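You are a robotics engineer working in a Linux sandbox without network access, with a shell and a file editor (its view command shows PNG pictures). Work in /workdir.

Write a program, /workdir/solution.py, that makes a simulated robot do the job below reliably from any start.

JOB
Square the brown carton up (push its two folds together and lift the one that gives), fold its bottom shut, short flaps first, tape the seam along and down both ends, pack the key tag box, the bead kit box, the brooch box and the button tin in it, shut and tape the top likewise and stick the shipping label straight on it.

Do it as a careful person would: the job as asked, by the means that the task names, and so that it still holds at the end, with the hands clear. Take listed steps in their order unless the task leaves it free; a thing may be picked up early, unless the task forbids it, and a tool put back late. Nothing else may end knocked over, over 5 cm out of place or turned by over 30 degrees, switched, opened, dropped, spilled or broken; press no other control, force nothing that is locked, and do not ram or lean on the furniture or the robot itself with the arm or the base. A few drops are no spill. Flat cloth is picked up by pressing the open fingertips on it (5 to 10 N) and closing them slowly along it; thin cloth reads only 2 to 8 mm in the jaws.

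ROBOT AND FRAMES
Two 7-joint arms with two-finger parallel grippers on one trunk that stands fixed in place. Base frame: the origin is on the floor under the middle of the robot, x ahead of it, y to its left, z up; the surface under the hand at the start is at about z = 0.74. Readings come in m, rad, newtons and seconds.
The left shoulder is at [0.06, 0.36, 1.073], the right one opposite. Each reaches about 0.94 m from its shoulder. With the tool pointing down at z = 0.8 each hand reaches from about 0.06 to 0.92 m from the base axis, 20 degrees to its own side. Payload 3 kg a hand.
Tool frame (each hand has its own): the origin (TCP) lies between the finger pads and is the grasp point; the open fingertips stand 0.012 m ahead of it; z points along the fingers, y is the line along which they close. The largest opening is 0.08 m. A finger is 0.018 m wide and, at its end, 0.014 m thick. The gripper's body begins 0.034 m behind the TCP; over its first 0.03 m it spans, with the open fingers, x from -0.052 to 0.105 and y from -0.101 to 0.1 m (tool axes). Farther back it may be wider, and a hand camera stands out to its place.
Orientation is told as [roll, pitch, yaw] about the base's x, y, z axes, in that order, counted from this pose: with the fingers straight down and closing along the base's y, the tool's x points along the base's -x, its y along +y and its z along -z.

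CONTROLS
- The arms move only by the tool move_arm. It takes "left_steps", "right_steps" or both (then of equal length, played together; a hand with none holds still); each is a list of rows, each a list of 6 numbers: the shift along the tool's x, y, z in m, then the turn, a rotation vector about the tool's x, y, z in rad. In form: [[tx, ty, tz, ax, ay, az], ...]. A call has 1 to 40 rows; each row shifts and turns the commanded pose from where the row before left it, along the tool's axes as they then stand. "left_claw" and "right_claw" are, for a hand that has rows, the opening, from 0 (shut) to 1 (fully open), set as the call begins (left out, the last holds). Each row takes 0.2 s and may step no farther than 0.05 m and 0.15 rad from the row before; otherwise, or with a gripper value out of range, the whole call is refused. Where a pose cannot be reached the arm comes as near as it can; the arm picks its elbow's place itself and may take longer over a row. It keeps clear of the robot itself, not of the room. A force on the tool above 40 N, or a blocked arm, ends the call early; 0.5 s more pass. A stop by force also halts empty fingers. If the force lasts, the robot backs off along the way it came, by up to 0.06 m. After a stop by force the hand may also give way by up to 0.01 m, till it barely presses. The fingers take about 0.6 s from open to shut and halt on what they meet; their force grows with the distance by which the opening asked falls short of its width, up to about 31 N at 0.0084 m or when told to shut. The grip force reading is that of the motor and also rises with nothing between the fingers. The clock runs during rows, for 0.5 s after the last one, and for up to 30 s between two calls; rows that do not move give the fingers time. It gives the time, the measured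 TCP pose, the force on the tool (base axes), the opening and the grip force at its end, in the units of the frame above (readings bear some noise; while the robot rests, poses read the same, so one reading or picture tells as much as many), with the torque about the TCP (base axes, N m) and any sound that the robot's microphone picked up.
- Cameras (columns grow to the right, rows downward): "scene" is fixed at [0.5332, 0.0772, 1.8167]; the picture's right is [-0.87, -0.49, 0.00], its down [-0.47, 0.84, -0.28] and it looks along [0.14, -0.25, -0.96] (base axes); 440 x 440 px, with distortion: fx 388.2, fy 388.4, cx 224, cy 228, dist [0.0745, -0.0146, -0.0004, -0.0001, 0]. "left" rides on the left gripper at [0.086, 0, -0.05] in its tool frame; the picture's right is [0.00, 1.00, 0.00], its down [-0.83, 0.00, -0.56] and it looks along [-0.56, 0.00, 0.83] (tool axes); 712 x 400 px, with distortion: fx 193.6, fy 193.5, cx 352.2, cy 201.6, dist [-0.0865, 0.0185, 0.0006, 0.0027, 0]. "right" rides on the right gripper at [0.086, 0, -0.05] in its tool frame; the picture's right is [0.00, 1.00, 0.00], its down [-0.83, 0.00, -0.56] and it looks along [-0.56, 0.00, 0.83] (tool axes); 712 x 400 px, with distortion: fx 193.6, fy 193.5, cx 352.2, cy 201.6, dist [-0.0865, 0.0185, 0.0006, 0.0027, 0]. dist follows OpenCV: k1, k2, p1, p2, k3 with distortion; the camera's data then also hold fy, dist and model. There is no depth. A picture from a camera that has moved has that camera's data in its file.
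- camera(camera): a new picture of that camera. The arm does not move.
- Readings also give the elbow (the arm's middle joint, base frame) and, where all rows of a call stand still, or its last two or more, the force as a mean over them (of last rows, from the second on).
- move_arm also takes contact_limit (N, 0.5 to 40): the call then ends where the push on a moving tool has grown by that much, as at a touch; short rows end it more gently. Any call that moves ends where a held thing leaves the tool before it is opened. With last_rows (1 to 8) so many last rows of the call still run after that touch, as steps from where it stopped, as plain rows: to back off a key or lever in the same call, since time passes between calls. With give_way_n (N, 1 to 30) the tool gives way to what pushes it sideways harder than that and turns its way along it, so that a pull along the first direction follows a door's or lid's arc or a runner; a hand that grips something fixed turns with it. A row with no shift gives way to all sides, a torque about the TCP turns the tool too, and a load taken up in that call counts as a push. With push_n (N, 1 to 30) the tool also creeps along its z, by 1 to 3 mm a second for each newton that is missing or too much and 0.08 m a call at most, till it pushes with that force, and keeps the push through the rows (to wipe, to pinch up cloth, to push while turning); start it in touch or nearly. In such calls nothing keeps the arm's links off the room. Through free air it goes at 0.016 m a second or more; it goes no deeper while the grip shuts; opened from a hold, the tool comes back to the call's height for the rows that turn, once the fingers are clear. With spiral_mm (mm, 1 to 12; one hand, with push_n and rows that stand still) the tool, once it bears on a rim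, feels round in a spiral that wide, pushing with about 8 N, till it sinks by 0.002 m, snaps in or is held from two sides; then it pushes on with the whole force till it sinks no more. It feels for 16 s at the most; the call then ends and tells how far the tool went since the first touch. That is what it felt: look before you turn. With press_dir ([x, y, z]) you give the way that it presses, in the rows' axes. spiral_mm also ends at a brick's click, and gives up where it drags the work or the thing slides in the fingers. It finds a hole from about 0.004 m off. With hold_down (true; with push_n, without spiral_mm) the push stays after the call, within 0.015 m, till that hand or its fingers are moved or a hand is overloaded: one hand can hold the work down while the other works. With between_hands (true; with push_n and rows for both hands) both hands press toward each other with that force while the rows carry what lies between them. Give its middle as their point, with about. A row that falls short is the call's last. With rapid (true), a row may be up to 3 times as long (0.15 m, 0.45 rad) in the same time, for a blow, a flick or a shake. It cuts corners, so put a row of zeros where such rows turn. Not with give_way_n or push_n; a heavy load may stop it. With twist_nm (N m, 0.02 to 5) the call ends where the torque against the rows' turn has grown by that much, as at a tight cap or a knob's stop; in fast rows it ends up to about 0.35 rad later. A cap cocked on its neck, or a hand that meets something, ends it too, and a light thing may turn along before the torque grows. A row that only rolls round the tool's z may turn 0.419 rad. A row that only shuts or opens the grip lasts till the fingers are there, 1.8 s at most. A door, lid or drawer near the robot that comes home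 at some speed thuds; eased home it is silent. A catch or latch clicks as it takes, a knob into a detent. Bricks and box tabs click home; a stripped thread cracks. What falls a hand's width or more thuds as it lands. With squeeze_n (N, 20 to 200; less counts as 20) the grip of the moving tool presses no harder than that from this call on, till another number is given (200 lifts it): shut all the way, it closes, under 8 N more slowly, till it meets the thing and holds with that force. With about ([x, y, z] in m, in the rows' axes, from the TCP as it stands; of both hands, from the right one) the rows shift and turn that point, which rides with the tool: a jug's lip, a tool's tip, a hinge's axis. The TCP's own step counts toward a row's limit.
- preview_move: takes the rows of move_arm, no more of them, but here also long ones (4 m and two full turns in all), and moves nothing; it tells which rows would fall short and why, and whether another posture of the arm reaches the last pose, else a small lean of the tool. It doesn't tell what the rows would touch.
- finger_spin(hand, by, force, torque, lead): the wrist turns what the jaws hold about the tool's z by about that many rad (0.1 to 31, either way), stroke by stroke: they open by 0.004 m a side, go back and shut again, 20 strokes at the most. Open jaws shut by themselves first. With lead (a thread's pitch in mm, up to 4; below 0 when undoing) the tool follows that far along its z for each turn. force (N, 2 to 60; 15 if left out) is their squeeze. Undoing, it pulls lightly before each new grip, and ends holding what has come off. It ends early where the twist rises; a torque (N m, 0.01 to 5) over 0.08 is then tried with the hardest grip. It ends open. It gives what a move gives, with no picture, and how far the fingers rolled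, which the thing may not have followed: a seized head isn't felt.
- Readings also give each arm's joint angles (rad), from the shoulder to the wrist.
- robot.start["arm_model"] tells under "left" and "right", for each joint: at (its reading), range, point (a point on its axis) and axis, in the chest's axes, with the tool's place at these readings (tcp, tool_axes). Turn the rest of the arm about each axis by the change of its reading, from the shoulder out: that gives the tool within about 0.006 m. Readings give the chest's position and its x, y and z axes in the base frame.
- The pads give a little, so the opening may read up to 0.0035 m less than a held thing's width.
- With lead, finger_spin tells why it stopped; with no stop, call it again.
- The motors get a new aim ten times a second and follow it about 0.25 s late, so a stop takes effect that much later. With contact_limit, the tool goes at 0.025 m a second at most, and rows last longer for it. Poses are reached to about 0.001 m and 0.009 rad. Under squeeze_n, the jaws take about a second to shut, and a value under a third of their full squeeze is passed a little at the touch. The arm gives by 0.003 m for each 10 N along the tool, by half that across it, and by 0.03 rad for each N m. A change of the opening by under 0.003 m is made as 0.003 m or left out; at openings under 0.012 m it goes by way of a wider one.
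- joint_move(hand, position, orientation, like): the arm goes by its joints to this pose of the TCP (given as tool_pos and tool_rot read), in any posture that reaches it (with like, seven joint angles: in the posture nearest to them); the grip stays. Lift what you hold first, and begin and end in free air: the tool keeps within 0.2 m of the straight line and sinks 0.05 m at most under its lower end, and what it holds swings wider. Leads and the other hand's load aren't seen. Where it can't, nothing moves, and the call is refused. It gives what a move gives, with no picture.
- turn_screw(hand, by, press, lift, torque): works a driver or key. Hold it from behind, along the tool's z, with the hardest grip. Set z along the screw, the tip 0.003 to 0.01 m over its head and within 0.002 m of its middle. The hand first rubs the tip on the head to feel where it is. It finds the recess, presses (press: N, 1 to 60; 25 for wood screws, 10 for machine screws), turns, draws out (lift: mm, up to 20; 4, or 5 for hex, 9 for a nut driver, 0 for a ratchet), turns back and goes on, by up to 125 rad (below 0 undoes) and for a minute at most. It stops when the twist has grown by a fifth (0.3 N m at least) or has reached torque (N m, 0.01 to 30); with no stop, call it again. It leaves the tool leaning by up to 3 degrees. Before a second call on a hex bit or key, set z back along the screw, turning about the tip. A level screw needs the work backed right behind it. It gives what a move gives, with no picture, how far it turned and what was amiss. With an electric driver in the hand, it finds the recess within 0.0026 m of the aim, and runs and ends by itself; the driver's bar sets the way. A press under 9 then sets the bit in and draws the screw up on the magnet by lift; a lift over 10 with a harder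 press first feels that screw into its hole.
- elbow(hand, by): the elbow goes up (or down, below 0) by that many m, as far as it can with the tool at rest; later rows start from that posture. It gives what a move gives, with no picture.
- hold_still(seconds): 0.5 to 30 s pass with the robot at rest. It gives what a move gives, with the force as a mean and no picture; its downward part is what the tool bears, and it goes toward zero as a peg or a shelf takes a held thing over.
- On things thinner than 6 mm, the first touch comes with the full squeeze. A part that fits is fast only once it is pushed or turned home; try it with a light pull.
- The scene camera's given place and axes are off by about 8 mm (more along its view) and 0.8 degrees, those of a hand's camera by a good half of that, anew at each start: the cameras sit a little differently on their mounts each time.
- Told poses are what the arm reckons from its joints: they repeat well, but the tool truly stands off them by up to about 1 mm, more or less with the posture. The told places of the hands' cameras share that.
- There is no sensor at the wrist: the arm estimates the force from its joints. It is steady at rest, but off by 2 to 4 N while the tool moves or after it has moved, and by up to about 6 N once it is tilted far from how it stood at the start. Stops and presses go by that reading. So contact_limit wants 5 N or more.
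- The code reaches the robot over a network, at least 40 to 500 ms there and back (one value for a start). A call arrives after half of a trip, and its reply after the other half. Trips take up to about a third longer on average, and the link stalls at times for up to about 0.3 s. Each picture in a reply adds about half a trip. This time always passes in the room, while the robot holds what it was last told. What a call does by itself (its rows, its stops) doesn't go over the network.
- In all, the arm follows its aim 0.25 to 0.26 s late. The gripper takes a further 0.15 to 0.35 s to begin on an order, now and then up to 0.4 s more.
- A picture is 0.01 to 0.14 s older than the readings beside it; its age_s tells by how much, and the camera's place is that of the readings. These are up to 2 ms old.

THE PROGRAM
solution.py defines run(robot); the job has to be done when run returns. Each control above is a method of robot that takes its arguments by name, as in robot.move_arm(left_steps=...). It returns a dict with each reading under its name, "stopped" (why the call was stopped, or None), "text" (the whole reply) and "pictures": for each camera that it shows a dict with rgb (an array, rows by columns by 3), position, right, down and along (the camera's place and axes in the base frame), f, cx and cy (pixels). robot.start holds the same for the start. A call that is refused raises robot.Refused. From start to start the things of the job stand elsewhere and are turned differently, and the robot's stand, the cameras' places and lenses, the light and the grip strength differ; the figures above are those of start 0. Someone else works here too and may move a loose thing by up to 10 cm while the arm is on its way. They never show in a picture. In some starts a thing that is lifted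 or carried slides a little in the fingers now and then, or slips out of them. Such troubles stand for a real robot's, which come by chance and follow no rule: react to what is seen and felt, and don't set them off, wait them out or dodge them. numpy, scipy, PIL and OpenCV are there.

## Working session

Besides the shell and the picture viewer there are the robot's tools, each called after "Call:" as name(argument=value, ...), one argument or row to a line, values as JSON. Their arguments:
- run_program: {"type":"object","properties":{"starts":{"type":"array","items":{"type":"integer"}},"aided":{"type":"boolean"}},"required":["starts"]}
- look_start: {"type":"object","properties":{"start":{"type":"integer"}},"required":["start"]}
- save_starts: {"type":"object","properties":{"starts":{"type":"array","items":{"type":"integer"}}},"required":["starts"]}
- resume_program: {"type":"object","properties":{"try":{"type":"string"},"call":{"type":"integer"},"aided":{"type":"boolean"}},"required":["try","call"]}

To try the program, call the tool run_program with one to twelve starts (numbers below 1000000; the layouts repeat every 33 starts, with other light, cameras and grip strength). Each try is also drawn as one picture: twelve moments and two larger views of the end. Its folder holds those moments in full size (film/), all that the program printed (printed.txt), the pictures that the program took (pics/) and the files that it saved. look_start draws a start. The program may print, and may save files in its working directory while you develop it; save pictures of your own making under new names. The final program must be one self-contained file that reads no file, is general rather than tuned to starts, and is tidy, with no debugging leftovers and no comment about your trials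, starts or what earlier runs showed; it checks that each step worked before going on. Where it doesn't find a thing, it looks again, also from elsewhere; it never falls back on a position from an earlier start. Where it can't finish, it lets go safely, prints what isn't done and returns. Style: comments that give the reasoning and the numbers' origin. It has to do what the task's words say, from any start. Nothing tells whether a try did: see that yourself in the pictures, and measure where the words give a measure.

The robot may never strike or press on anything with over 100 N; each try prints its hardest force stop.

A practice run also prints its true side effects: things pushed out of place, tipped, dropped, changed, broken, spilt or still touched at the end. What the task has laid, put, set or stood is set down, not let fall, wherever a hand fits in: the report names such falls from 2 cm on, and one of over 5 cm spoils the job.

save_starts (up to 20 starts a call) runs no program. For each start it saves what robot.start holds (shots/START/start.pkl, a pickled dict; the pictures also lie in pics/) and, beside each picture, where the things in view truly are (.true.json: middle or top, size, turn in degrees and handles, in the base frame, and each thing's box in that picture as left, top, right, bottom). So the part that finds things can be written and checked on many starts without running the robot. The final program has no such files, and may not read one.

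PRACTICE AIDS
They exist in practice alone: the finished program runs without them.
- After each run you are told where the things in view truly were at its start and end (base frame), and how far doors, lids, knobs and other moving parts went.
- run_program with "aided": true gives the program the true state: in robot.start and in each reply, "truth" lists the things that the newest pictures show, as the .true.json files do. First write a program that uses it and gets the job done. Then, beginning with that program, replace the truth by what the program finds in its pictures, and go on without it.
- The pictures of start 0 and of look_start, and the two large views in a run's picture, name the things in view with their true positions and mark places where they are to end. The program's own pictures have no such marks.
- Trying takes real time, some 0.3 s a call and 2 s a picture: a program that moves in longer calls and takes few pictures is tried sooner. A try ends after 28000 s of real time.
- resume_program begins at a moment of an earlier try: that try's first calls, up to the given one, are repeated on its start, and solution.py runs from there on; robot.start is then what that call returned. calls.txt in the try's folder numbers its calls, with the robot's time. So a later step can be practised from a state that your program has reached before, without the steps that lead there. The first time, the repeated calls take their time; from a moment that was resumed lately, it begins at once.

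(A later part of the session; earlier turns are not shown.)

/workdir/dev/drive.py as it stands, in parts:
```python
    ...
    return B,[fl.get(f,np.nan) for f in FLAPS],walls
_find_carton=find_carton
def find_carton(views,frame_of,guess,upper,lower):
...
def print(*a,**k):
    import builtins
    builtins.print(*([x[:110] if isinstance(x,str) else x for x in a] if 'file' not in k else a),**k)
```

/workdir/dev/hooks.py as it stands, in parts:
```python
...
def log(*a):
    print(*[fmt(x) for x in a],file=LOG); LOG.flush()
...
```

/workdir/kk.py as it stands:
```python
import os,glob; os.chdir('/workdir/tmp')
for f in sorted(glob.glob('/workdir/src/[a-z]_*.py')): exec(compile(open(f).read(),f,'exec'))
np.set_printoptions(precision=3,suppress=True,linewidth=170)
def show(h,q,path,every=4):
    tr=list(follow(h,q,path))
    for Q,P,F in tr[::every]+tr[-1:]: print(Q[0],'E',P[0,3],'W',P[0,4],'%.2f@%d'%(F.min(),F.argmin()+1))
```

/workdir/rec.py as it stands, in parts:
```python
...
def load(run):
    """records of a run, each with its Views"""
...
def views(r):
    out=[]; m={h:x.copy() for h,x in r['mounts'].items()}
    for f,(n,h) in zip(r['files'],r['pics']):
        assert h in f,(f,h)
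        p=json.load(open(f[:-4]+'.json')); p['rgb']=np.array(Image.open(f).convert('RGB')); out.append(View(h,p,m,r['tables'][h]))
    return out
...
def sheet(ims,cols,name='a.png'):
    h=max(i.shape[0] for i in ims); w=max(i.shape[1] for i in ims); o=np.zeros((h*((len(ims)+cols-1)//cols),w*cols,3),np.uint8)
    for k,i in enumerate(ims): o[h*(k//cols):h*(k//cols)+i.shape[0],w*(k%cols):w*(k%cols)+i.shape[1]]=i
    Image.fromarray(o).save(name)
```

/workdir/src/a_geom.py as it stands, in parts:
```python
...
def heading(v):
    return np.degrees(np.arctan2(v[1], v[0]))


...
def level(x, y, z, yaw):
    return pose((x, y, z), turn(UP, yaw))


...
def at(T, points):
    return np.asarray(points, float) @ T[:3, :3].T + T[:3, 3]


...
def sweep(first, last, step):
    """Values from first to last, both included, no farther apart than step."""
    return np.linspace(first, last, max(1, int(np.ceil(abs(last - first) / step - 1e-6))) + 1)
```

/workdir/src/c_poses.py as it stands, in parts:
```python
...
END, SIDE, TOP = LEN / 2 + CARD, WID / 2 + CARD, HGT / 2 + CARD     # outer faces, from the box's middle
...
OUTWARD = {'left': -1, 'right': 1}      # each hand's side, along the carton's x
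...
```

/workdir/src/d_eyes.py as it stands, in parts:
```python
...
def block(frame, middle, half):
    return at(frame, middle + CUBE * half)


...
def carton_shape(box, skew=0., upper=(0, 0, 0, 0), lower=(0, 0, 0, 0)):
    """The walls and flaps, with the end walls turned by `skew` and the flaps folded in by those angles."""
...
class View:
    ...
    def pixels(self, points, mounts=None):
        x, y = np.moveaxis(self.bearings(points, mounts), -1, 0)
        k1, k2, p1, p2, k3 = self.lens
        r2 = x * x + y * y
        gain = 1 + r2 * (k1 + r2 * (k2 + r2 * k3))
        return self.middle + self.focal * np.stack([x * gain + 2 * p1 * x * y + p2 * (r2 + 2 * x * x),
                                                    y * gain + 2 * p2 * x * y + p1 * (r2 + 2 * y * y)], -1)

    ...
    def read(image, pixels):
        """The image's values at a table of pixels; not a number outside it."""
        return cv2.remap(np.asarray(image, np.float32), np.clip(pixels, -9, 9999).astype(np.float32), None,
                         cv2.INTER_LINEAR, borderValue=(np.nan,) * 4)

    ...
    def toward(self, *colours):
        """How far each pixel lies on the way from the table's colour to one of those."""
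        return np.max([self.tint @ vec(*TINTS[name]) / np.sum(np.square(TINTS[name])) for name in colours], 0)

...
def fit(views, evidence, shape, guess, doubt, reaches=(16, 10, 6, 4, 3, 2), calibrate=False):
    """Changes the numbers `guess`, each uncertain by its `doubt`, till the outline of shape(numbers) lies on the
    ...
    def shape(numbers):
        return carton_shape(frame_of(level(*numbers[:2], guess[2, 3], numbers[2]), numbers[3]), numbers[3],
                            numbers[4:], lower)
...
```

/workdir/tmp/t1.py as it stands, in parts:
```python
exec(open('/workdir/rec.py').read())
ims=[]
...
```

View /workdir/tmp/a.png

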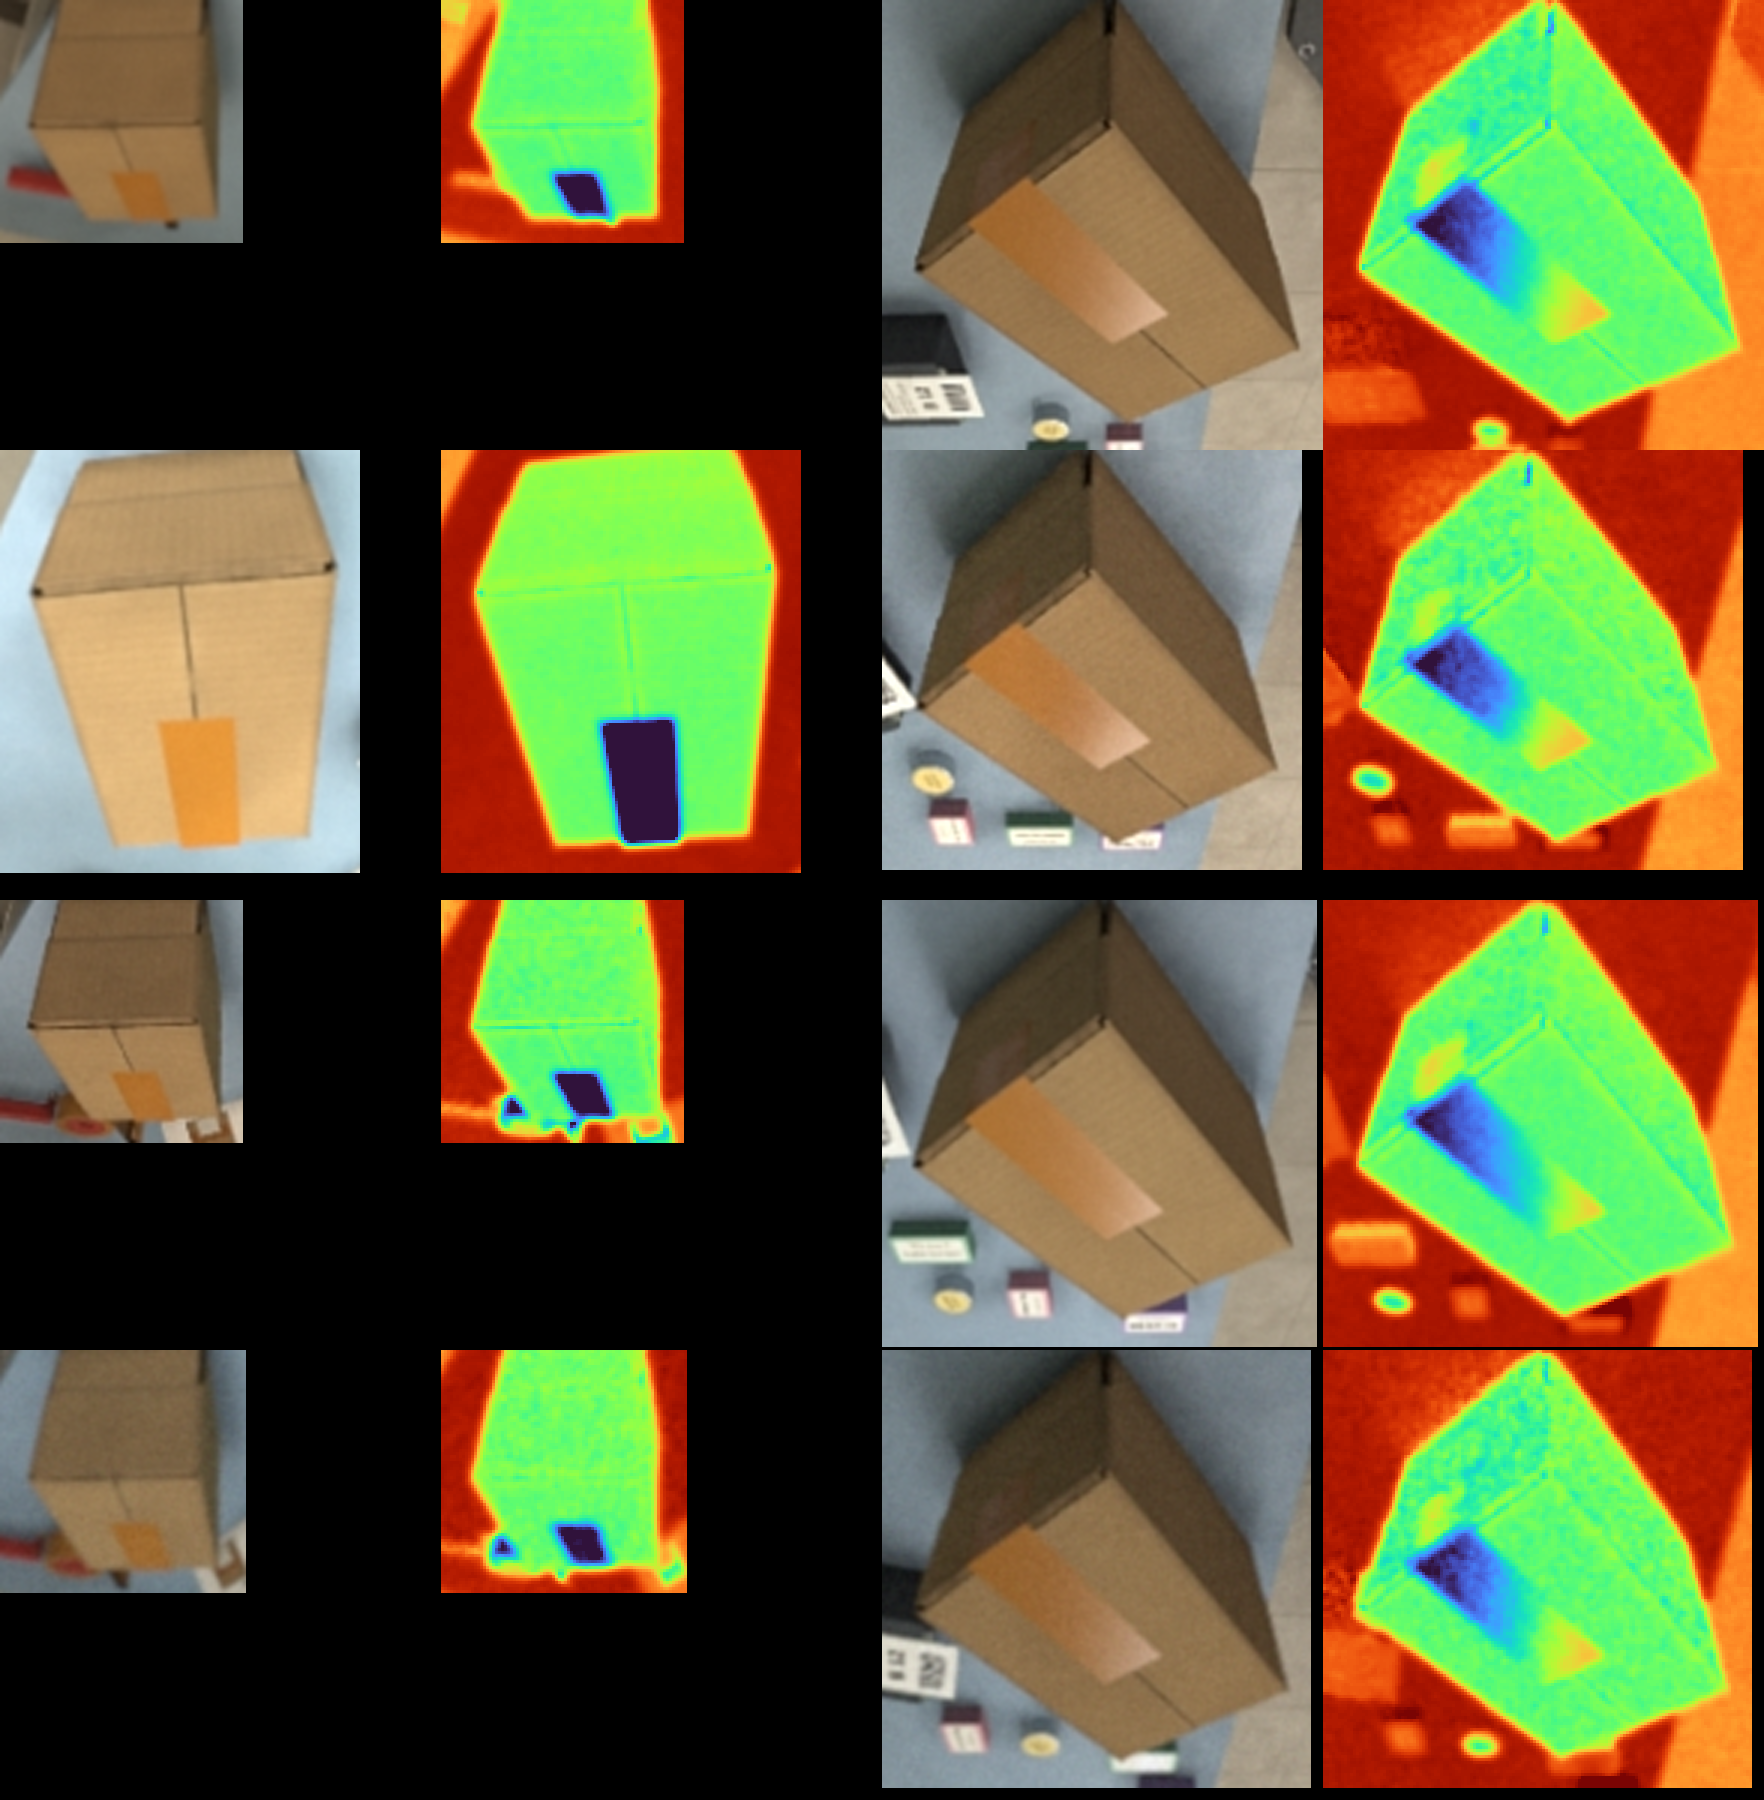

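```bash
cd /workdir && cat > tmp/t2.py <<'E'
exec(open('/workdir/rec.py').read())
ims=[]
for run in ('107_start9',):
    R=[r for r in load(run) if r['name']=='find_carton' and r['res'] is not None and not r['args'][0]]
    for r in R:
        n=r['pics'][0][0]
        if not (200<n<325 or 590<n<720): continue
        for v,f in zip(views(r),r['files']):
            box=r['res'][0]; end=OUTWARD[v.hand]
            rgb=np.array(Image.open(f).convert('RGB'))
            uv=v.pixels(block(box,0,(END,SIDE,TOP))); x0,y0=np.maximum(uv.min(0).astype(int)-8,0); x1,y1=uv.max(0).astype(int)+8
            a=rgb[y0:y1,x0:x1]; a=cv2.resize(a,(220,int(220*a.shape[0]/a.shape[1])),interpolation=cv2.INTER_CUBIC)[:260]
            cv2.putText(a,'%d %s'%(n,v.hand[0]),(2,12),0,0.45,(255,255,0)); ims.append(a)
sheet(ims,8)
E
python3 tmp/t2.py; sed -n '/^#42[89] /,/^#441 /p' runs/108_start22/log.txt | cut -c1-130;  sed -n '/^#38[6-9] /,/^#393 /p' runs/108_start22/log.txt | cut -c1-130
```

```text
#428 t1045  R [0.761 -0.356 0.941] F[2.9 -2.1 -6.3] w0.0221 
#429 t1046  R [0.761 -0.355 0.941] F[2.4 -1.9 -6] w0.0221 
#430 t1048  R [0.758 -0.352 0.941] F[2 -3.5 -6.5] w0.0221 
#431 t1049  R [0.756 -0.348 0.941] F[1.8 -3.5 -7.6] w0.0221 
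#432 t1051  R [0.753 -0.346 0.942] F[3.9 -4.5 -7.3] w0.0221 
#433 t1052  R [0.752 -0.345 0.942] F[6 -6.2 -6.8] w0.0221 
#434 t1055  R [0.752 -0.345 0.988] F[3.2 -5.5 -8.3] w0.0221 
#435 t1059  R [0.674 -0.245 1.112] F[2.4 -3.4 -5.7] w0.0221 
#436 t1060  R [0.674 -0.245 1.113] F[3 -2.8 -6.2] w0.0221 
#437 t1062  R [0.674 -0.244 1.109] F[1.4 -3.8 -5.5] w0.0221 
#438 t1063  R [0.674 -0.244 1.106] F[0.7 -3.4 -5.2] w0.0221 
#439 t1065  R [0.674 -0.244 1.104] F[1.1 -3 -5.8] w0.0221 
#440 t1066  R [0.674 -0.245 1.103] F[1.8 -2.4 1.5] w0.0221 >> heard: rip
#441 t1070  R [0.602 -0.154 1.103] F[3.1 -3.5 1.5] w0.0221 >> heard: rip, rip
#386 t942  R [0.761 -0.355 0.941] F[1.7 -3.6 -6.9] w0.0221 
#387 t943  R [0.761 -0.355 0.941] F[1.2 -3 -8.6] w0.0221 
#388 t944  R [0.759 -0.352 0.941] F[0.7 -4.1 -7.8] w0.0221 
#389 t946  R [0.756 -0.348 0.941] F[2.1 -3.1 -6.5] w0.0221 
#390 t947  R [0.754 -0.345 0.942] F[1.5 -4.3 -5.9] w0.0221 
#391 t949  R [0.752 -0.345 0.942] F[4.9 -9 -6.3] w0.0221 >> heard: rip
#392 t951  R [0.752 -0.345 0.988] F[3.9 -7.3 -6.7] w0.0221 >> heard: rip
#393 t956  R [0.674 -0.244 1.113] F[0.3 -3.4 -5.8] w0.0221 
```

View /workdir/tmp/a.png

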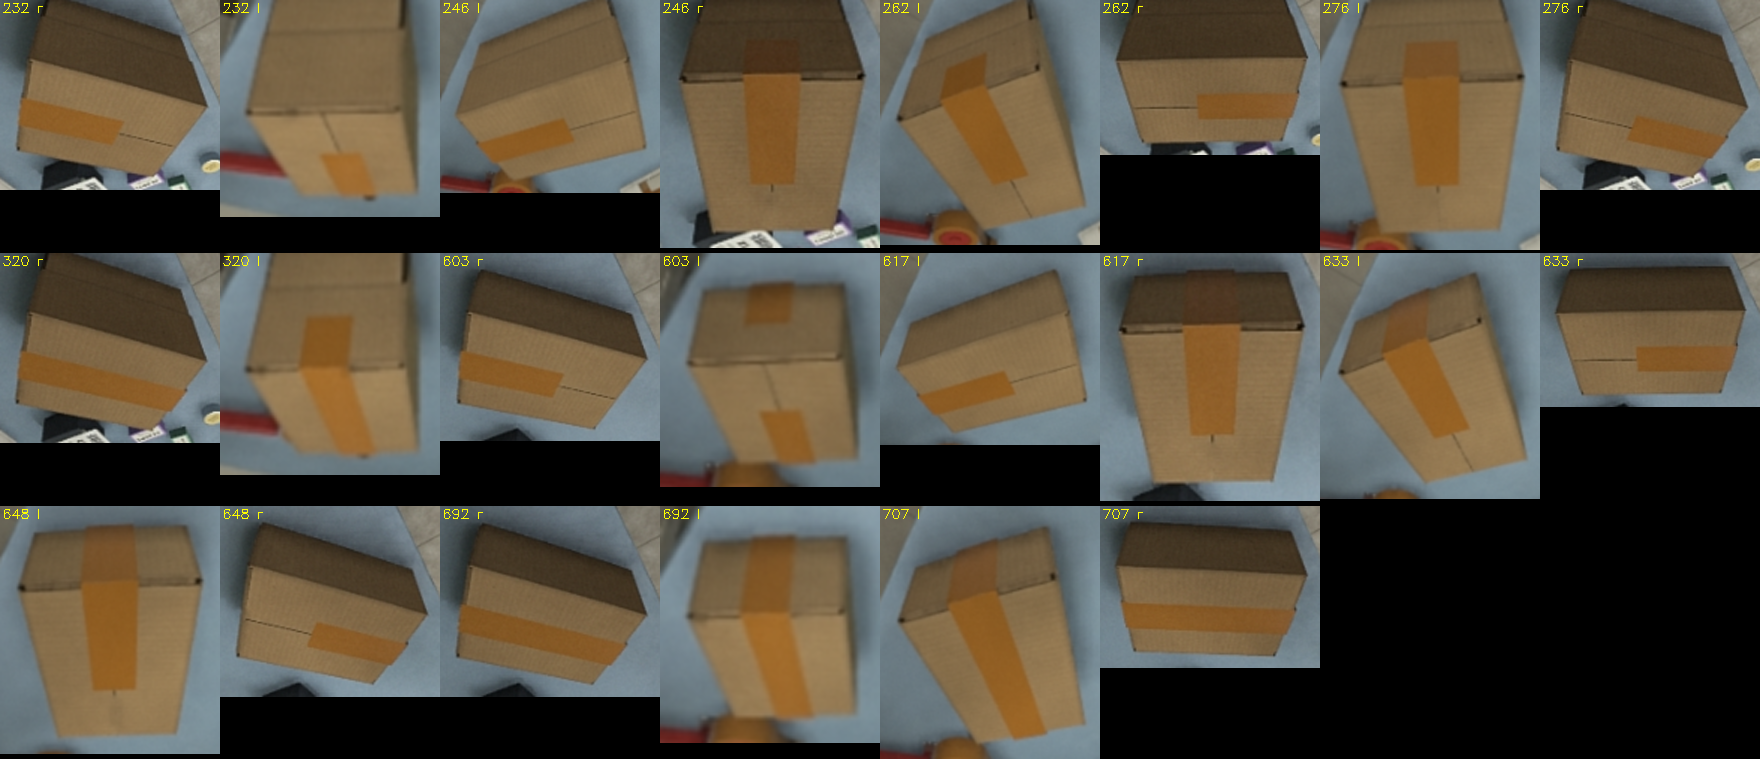

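```bash
cd /workdir && cat > tmp/t3.py <<'E'
exec(open('/workdir/rec.py').read())
for run in ('107_start9','108_start18','108_start19','108_start22','108_start4'):
    R=[r for r in load(run) if r['name']=='find_carton' and r['res'] is not None and not r['args'][0]]
    k=0
    for r in R:
        n=r['pics'][0][0]; box=r['res'][0]
        if min(r['res'][2][2:])<30: continue
        k+=1
        if k>(22 if '107' in run else 5): break
        out='%s %d fl %s'%(run,n,np.round(r['res'][2][2:]))
        for v in sorted(views(r),key=lambda v:v.hand):
            end=OUTWARD[v.hand]
            P=v.pixels(at(box,[[(end*x,y,TOP) for x in sweep(0,0.1,0.01)] for y in (-0.008,0.008,-0.05,0.05)]))
            t=v.read(v.tint,P); l=np.log(v.read(v.light,P)); d=np.dstack([t[:2]-t[2:],l[:2]-l[2:]])
            nr=np.linalg.norm(d[...,:2],axis=2)
            out+=' | %s red %s norm %s'%(v.hand[0],np.round(np.percentile(d[...,0],(10,25,50,75)),2),np.round(np.percentile(nr,(10,25,50,75)),2))
        print(out)
E
python3 tmp/t3.py; python3 - <<'E'
import pickle
S=pickle.load(open('/workdir/runs/108_start19/state_05.pkl','rb')); print(list(S['now']))
E
```

```text
107_start9 166 fl [45. 45.] | l red [-0.01 -0.    0.    0.01] norm [0.01 0.01 0.04 0.06] | r red [-0.04 -0.01  0.    0.05] norm [0.01 0.05 0.08 0.11]
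107_start9 175 fl [48. 44.] | l red [-0.02 -0.01 -0.01  0.01] norm [0.01 0.02 0.04 0.07] | r red [-0.04 -0.03 -0.02 -0.  ] norm [0.   0.01 0.04 0.08]
107_start9 189 fl [45. 45.] | l red [-0.02 -0.    0.01  0.03] norm [0.01 0.02 0.04 0.06] | r red [-0.06 -0.05 -0.01 -0.01] norm [0.01 0.01 0.05 0.12]
107_start9 232 fl [88. 89.] | l red [-0.01 -0.01  0.    0.09] norm [0.01 0.01 0.02 0.21] | r red [0.19 0.19 0.2  0.2 ] norm [0.48 0.49 0.5  0.51]
107_start9 246 fl [86. 90.] | l red [-0.01 -0.01 -0.    0.04] norm [0.   0.01 0.02 0.08] | r red [0.18 0.19 0.2  0.21] norm [0.45 0.45 0.46 0.47]
107_start9 262 fl [90. 87.] | l red [0.22 0.22 0.22 0.22] norm [0.6  0.6  0.61 0.62] | r red [-0.02 -0.01 -0.    0.05] norm [0.01 0.01 0.03 0.11]
107_start9 276 fl [90. 84.] | l red [0.21 0.22 0.22 0.22] norm [0.6  0.6  0.61 0.62] | r red [-0.01 -0.01  0.    0.04] norm [0.   0.01 0.02 0.07]
107_start9 320 fl [89. 89.] | l red [0.19 0.2  0.2  0.21] norm [0.45 0.46 0.48 0.5 ] | r red [0.18 0.18 0.19 0.2 ] norm [0.48 0.49 0.51 0.52]
107_start9 334 fl [89. 89.] | l red [0.22 0.22 0.22 0.23] norm [0.61 0.61 0.62 0.63] | r red [0.19 0.19 0.2  0.21] norm [0.46 0.47 0.49 0.51]
107_start9 526 fl [48. 45.] | l red [-0.08 -0.03 -0.01 -0.  ] norm [0.01 0.01 0.06 0.12] | r red [-0.13 -0.07 -0.03 -0.  ] norm [0.01 0.03 0.11 0.31]
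107_start9 536 fl [49. 45.] | l red [-0.02 -0.01 -0.    0.  ] norm [0.01 0.01 0.02 0.03] | r red [-0.16 -0.04 -0.02 -0.01] norm [0.02 0.03 0.05 0.14]
107_start9 545 fl [48. 40.] | l red [-0.02 -0.01 -0.01  0.  ] norm [0.01 0.01 0.02 0.04] | r red [-0.22 -0.05 -0.02 -0.01] norm [0.02 0.02 0.06 0.12]
107_start9 560 fl [46. 38.] | l red [-0.26 -0.07  0.01  0.03] norm [0.02 0.02 0.04 0.2 ] | r red [-0.04 -0.01 -0.    0.01] norm [0.01 0.01 0.05 0.11]
107_start9 603 fl [90. 87.] | l red [-0.01 -0.01 -0.    0.11] norm [0.01 0.01 0.02 0.23] | r red [0.19 0.19 0.19 0.2 ] norm [0.47 0.48 0.49 0.51]
107_start9 617 fl [87. 90.] | l red [-0.01 -0.01 -0.    0.03] norm [0.   0.01 0.02 0.07] | r red [0.19 0.19 0.19 0.2 ] norm [0.44 0.45 0.46 0.47]
107_start9 633 fl [90. 92.] | l red [0.22 0.22 0.22 0.22] norm [0.58 0.59 0.6  0.61] | r red [-0.01 -0.01  0.    0.05] norm [0.01 0.01 0.03 0.09]
107_start9 648 fl [91. 93.] | l red [0.22 0.22 0.22 0.22] norm [0.59 0.6  0.6  0.61] | r red [-0.01 -0.01 -0.    0.03] norm [0.01 0.01 0.02 0.08]
107_start9 692 fl [89. 84.] | l red [0.2  0.2  0.2  0.21] norm [0.52 0.53 0.53 0.54] | r red [0.19 0.19 0.19 0.2 ] norm [0.49 0.49 0.5  0.51]
107_start9 707 fl [88. 82.] | l red [0.21 0.21 0.22 0.22] norm [0.57 0.58 0.58 0.59] | r red [0.18 0.19 0.19 0.19] norm [0.45 0.46 0.48 0.49]
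108_start18 185 fl [45. 44.] | l red [-0.05 -0.02 -0.01  0.  ] norm [0.01 0.02 0.05 0.08] | r red [-0.06 -0.04 -0.01  0.  ] norm [0.01 0.01 0.03 0.08]
108_start18 199 fl [46. 52.] | l red [-0.02  0.    0.02  0.03] norm [0.02 0.02 0.04 0.05] | r red [-0.11 -0.06 -0.02  0.  ] norm [0.01 0.01 0.11 0.18]
108_start18 245 fl [92. 91.] | l red [-0.01 -0.    0.    0.1 ] norm [0.01 0.01 0.02 0.21] | r red [0.03 0.08 0.13 0.16] norm [0.08 0.11 0.19 0.3 ]
108_start18 289 fl [93. 90.] | l red [-0.01 -0.   -0.    0.1 ] norm [0.01 0.01 0.01 0.19] | r red [0.03 0.08 0.13 0.17] norm [0.08 0.11 0.18 0.3 ]
108_start18 333 fl [92. 90.] | l red [-0.01 -0.   -0.    0.09] norm [0.   0.01 0.01 0.2 ] | r red [0.03 0.07 0.14 0.17] norm [0.08 0.11 0.19 0.3 ]
108_start19 197 fl [53. 45.] | l red [-0.01 -0.    0.    0.01] norm [0.01 0.01 0.04 0.06] | r red [-0.01  0.    0.01  0.02] norm [0.   0.01 0.02 0.03]
108_start19 211 fl [51. 46.] | l red [-0.04 -0.02  0.    0.03] norm [0.02 0.02 0.04 0.05] | r red [-0.09 -0.06 -0.02 -0.  ] norm [0.01 0.02 0.09 0.19]
108_start19 250 fl [89. 88.] | l red [-0.   -0.    0.    0.09] norm [0.   0.01 0.01 0.19] | r red [0.09 0.14 0.18 0.19] norm [0.1  0.21 0.34 0.39]
108_start19 309 fl [88. 90.] | l red [-0.01 -0.   -0.    0.08] norm [0.01 0.01 0.01 0.16] | r red [0.02 0.1  0.15 0.17] norm [0.1  0.13 0.25 0.33]
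108_start22 180 fl [48. 45.] | l red [-0.04 -0.02 -0.    0.01] norm [0.02 0.02 0.04 0.07] | r red [-0.04 -0.03 -0.01 -0.  ] norm [0.01 0.01 0.03 0.06]
108_start22 194 fl [46. 45.] | l red [-0.04 -0.01  0.01  0.03] norm [0.02 0.03 0.04 0.06] | r red [-0.09 -0.05 -0.01 -0.01] norm [0.01 0.01 0.07 0.13]
108_start22 236 fl [46. 45.] | l red [-0.01 -0.01 -0.    0.09] norm [0.01 0.01 0.02 0.17] | r red [0.08 0.11 0.14 0.17] norm [0.09 0.13 0.21 0.29]
108_start22 278 fl [46. 44.] | l red [-0.01 -0.01  0.    0.08] norm [0.01 0.01 0.02 0.19] | r red [0.06 0.1  0.14 0.16] norm [0.09 0.11 0.2  0.28]
108_start22 320 fl [46. 44.] | l red [-0.   -0.    0.    0.07] norm [0.01 0.01 0.02 0.16] | r red [0.06 0.1  0.14 0.16] norm [0.08 0.12 0.2  0.28]
108_start4 213 fl [48. 43.] | l red [-0.03 -0.01 -0.    0.01] norm [0.01 0.01 0.03 0.04] | r red [-0.04 -0.03 -0.01  0.  ] norm [0.01 0.01 0.04 0.07]
108_start4 227 fl [46. 44.] | l red [-0.05 -0.01  0.    0.03] norm [0.01 0.02 0.04 0.07] | r red [-0.1  -0.03 -0.01  0.  ] norm [0.01 0.02 0.1  0.15]
108_start4 271 fl [89. 89.] | l red [-0.01 -0.01 -0.    0.09] norm [0.01 0.01 0.02 0.16] | r red [0.04 0.08 0.13 0.17] norm [0.07 0.09 0.19 0.3 ]
108_start4 298 fl [90. 90.] | l red [-0.   0.   0.   0.1] norm [0.01 0.01 0.02 0.21] | r red [0.07 0.11 0.14 0.16] norm [0.08 0.14 0.21 0.29]
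108_start4 315 fl [90. 90.] | l red [-0.01 -0.01 -0.    0.08] norm [0.01 0.01 0.02 0.19] | r red [0.08 0.11 0.14 0.16] norm [0.08 0.14 0.23 0.3 ]
['stopped', 'text', 'time_s', 'left_tool_pos', 'left_tool_rot', 'left_contact_force', 'left_mean force', 'left_torque', 'left_width', 'left_gripper_force', 'left_joint angles', 'left_elbow', 'right_tool_pos', 'right_tool_rot', 'right_contact_force', 'right_mean force', 'right_torque', 'right_width', 'right_gripper_force', 'right_joint angles', 'right_elbow', "right joints allow a turn about the tool's z of", 'chest position', 'chest axes']
```

```bash
cd /workdir && sed -n '/^STEP 4/,/^STEP 5/p' runs/108_start4/log.txt | grep -B9 -A3 FAILED | cut -c1-170; sed -n '/^STEP 4/,/^STEP 5/p' runs/108_start4/log.txt | grep SEE | cut -c1-170; echo;  sed -n '/^STEP 4/,/^STEP 5/p' runs/108_start19/log.txt | grep SEE | cut -c1-170; echo; grep "SEE#\(180\|194\|195\|23.\|27.\) box" runs/108_start22/log.txt | cut -c1-170
```

```text
  SEE#161 box at [0.537 -0.1 -85.655] skew 0 flaps [88 6 -1 -1] e 1.9 1.4 0.2 s0.63 true z0.866 [107 0 -1 0] walls [87 93 87]
#162 t315  R [0.436 -0.25 1.18] F[-0.6 1.6 -1.5] w0.0799 
#163 t320 joint_move R [0.545 0.014 1.1] F[-2.1 1 0.1] w0.0799 q[-0.69 0.74 1.69 2 -1.18 1.2 -1.84] 
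#164 t321  R [0.545 0.007 1.019] F[-0.3 -0.2 0.5] w0.0000 
#165 t322  R [0.545 0.007 1.003] F[-0.7 -0.8 8.8] w0.0000 
#166 t326  R [0.55 -0.062 0.926] F[-1.6 0.9 1] w0.0000 
#167 t327  R [0.548 -0.024 0.99] F[0 -0.4 0.3] w0.0000 
#168 t328  R [0.543 0.029 0.961] F[-0.8 -0.1 2] w0.0435 
#169 t330  R [0.545 0.012 0.923] F[-0.1 0.4 26.7] w0.0435 
FAILED folding the bottom Trouble('a finger has come down on the rim') crease:1396 < fold:1370 < watched:1781
  TRUTH#170  bbf=-1 btf=1 bw=93 fbf=0 ftf=1 lbf=114 ltf=-0 lw=87 rbf=88 carton [0.458, -0.064, 0.869] yaw -85.0 tilt 90
#171 t333  R [0.545 0.012 0.929] F[-0.5 1.2 0.4] w0.0571 
#172 t336  R [0.532 0.007 0.999] F[-0.3 0.6 -1.7] w0.0575 
  SEE#161 box at [0.537 -0.1 -85.655] skew 0 flaps [88 6 -1 -1] e 1.9 1.4 0.2 s0.63 true z0.866 [107 0 -1 0] walls [87 93 87]
  SEE#178 box at [0.527 -0.068 -85.103] skew 2 flaps [89 45 -4 -0] e 0.6 0.2 0.7 s0.63 true z0.866 [88 59 -1 0] walls [87 93 87]
  SEE#196 box at [0.529 -0.065 -84.647] skew 1 flaps [88 88 -3 -1] e 0.5 0.4 0.6 s0.63 true z0.866 [88 93 -1 0] walls [87 93 87]
  SEE#205 box at [0.534 -0.065 -84.592] skew -1 flaps [83 88 48 -1] e 2.1 -0.1 0.7 s0.50 true z0.866 [89 89 45 0] walls [87 93 87]
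  SEE#214 box at [0.531 -0.062 -85.205] skew -0 flaps [80 86 48 43] e 1.8 2.1 0.6 s0.43 true z0.866 [90 90 45 45] walls [87 93 87]

  SEE#140 box at [0.592 -0.111 -84.398] skew 1 flaps [1 0 -3 2] e -1.7 0.1 1.4 s0.70 true z0.866 [106 0 -1 0] walls [87 93 87]
  SEE#155 box at [0.587 -0.113 -82.595] skew 2 flaps [88 -1 -3 2] e -2.1 0.8 1.1 s0.75 true z0.866 [111 0 -1 0] walls [87 93 87]
  SEE#171 box at [0.59 -0.107 -82.331] skew 2 flaps [86 88 -2 1] e -1.4 0.9 0.4 s0.77 true z0.866 [91 92 -1 0] walls [87 93 87]
  SEE#180 box at [0.593 -0.106 -82] skew 1 flaps [84 89 33 1] e -1.7 0.4 0.7 s0.66 true z0.866 [91 89 45 0] walls [87 93 87]
  SEE#189 box at [0.592 -0.107 -80.947] skew -0 flaps [82 88 52 1] e -0.8 -0.3 1.2 s0.60 true z0.866 [91 90 52 0] walls [87 93 87]
  SEE#198 box at [0.588 -0.106 -81.242] skew 0 flaps [85 87 53 45] e -0.5 0.6 0.9 s0.53 true z0.866 [91 90 52 46] walls [87 93 87]

  SEE#195 box at [0.573 -0.115 -52.129] skew -2 flaps [84 87 46 45] e 1.9 -0.4 0.7 s0.70 true z0.866 [88 88 45 45] walls [90 90 90]
  SEE#237 box at [0.573 -0.113 -51.962] skew -1 flaps [85 88 46 45] e 2.0 0.6 1.2 s0.60 true z0.866 [90 90 90 90] walls [90 90 90]
  SEE#279 box at [0.572 -0.114 -52.028] skew -1 flaps [85 88 46 44] e 1.4 0.3 1.1 s0.58 true z0.866 [90 90 90 90] walls [89 91 89]
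```

```bash
cd /workdir && cat > tmp/t4.py <<'E'
exec(open('/workdir/rec.py').read())
for run in ('108_start18','108_start19','108_start22','108_start4'):
    k=0
    for r in load(run):
        if r['name']!='find_carton' or r['args'][0] or len(r['args'][2])<2: continue
        k+=1
        if k>7: break
        _,guess,uppers,lower=r['args']; V=views(r)
        shape=lambda n: carton_shape(level(*n[:2],guess[2,3],n[2]),n[3],n[4:],lower)
        ev=[v.toward('brown') for v in V]; out='%s %d'%(run,r['pics'][0][0])
        for u in uppers:
            n,s=fit(V,ev,shape,np.r_[guess[:2,3],heading(guess[:3,0]),0,u],(0.03,0.03,15,8,5,5,5,5))
            out+=' | %s -> %s %.2f'%(np.round(u).astype(int),np.round(n[4:]).astype(int),s)
        print(out)
E
python3 tmp/t4.py
```

```text
108_start18 151 | [0 3 0 0] -> [ 2  4 -2  0] 0.63 | [88  3  0  0] -> [88  4 -2 -1] 0.70
108_start18 167 | [88  0 -2 -1] -> [88 -1 -3 -1] 0.65 | [88 88 -2 -1] -> [87 88 -3  0] 0.76
108_start18 176 | [87 88 45  0] -> [86 90 45  0] 0.64 | [87 88 -3  0] -> [85 89 -3  0] 0.54
108_start18 185 | [86 90 45 45] -> [88 92 45 44] 0.57 | [86 90 45  0] -> [87 90 45  0] 0.49
108_start18 245 | [90 90 90 90] -> [86 89 92 91] 0.53 | [83 84 46 52] -> [84 87 46 52] 0.49
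108_start18 289 | [90 90 90 90] -> [86 89 92 90] 0.54 | [86 89 92 91] -> [85 89 93 90] 0.57
108_start18 333 | [90 90 90 90] -> [85 89 92 90] 0.58 | [85 89 93 90] -> [84 89 93 91] 0.58
108_start19 139 | [ 0  1 -2  2] -> [ 1  0 -3  2] 0.71 | [88  1 -2  2] -> [88  0 -3  2] 0.70
108_start19 154 | [ 0  0 -3  2] -> [ 3 -1 -4  3] 0.74 | [88  0 -3  2] -> [88 -1 -3  2] 0.75
108_start19 170 | [88  0 -3  2] -> [86 -1 -2  2] 0.73 | [88 88 -3  2] -> [86 88 -2  1] 0.77
108_start19 179 | [86 88 45  1] -> [87 90 42  1] 0.58 | [86 88 -2  1] -> [84 89 33  1] 0.66
108_start19 188 | [84 89 45  1] -> [82 88 52  1] 0.64 | [84 89 33  1] -> [82 88 41  1] 0.60
108_start19 197 | [82 88 52 45] -> [85 87 53 45] 0.62 | [82 88 52  1] -> [85 87 53  1] 0.53
108_start19 250 | [90 90 90 90] -> [84 88 89 88] 0.74 | [85 86 51 46] -> [83 85 51 45] 0.63
108_start22 146 | [ 0 -1 -1  0] -> [ 1 -4 -3  1] 0.61 | [88 -1 -1  0] -> [88 -4 -3  0] 0.64
108_start22 162 | [88  0 -3  0] -> [87 -1 -1 -1] 0.56 | [88 88 -3  0] -> [87 88 -2 -1] 0.65
108_start22 171 | [87 88 45 -1] -> [88 89 48 -1] 0.56 | [87 88 -2 -1] -> [88 89 40 -1] 0.56
108_start22 180 | [88 89 48 45] -> [89 89 48 45] 0.56 | [88 89 48 -1] -> [89 90 48 -1] 0.48
108_start22 236 | [90 90 90 90] -> [86 89 92 90] 0.59 | [84 87 46 45] -> [85 88 46 45] 0.60
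108_start22 278 | [90 90 90 90] -> [86 89 91 90] 0.58 | [85 88 46 45] -> [85 88 46 44] 0.58
108_start22 320 | [90 90 90 90] -> [86 89 91 90] 0.58 | [85 88 46 44] -> [85 88 46 44] 0.58
108_start4 160 | [ 0  4 -2  0] -> [ 2  7 -1 -1] 0.58 | [88  4 -2  0] -> [88  6 -1 -1] 0.63
108_start4 177 | [88 45 -1 -1] -> [89 45 -4  0] 0.66 | [88  6 -1 -1] -> [89 50 -4  0] 0.63
108_start4 195 | [89  0 -4  0] -> [88 -1 -2 -1] 0.55 | [89 88 -4  0] -> [88 88 -3 -1] 0.63
108_start4 204 | [88 88 45 -1] -> [83 88 48 -1] 0.51 | [88 88 -3 -1] -> [86 89 -3 -1] 0.50
108_start4 213 | [83 88 48 45] -> [80 86 48 43] 0.51 | [83 88 48 -1] -> [81 87 48 -1] 0.43
108_start4 271 | [90 90 90 90] -> [87 89 89 89] 0.57 | [82 83 46 44] -> [85 86 47 44] 0.52
```

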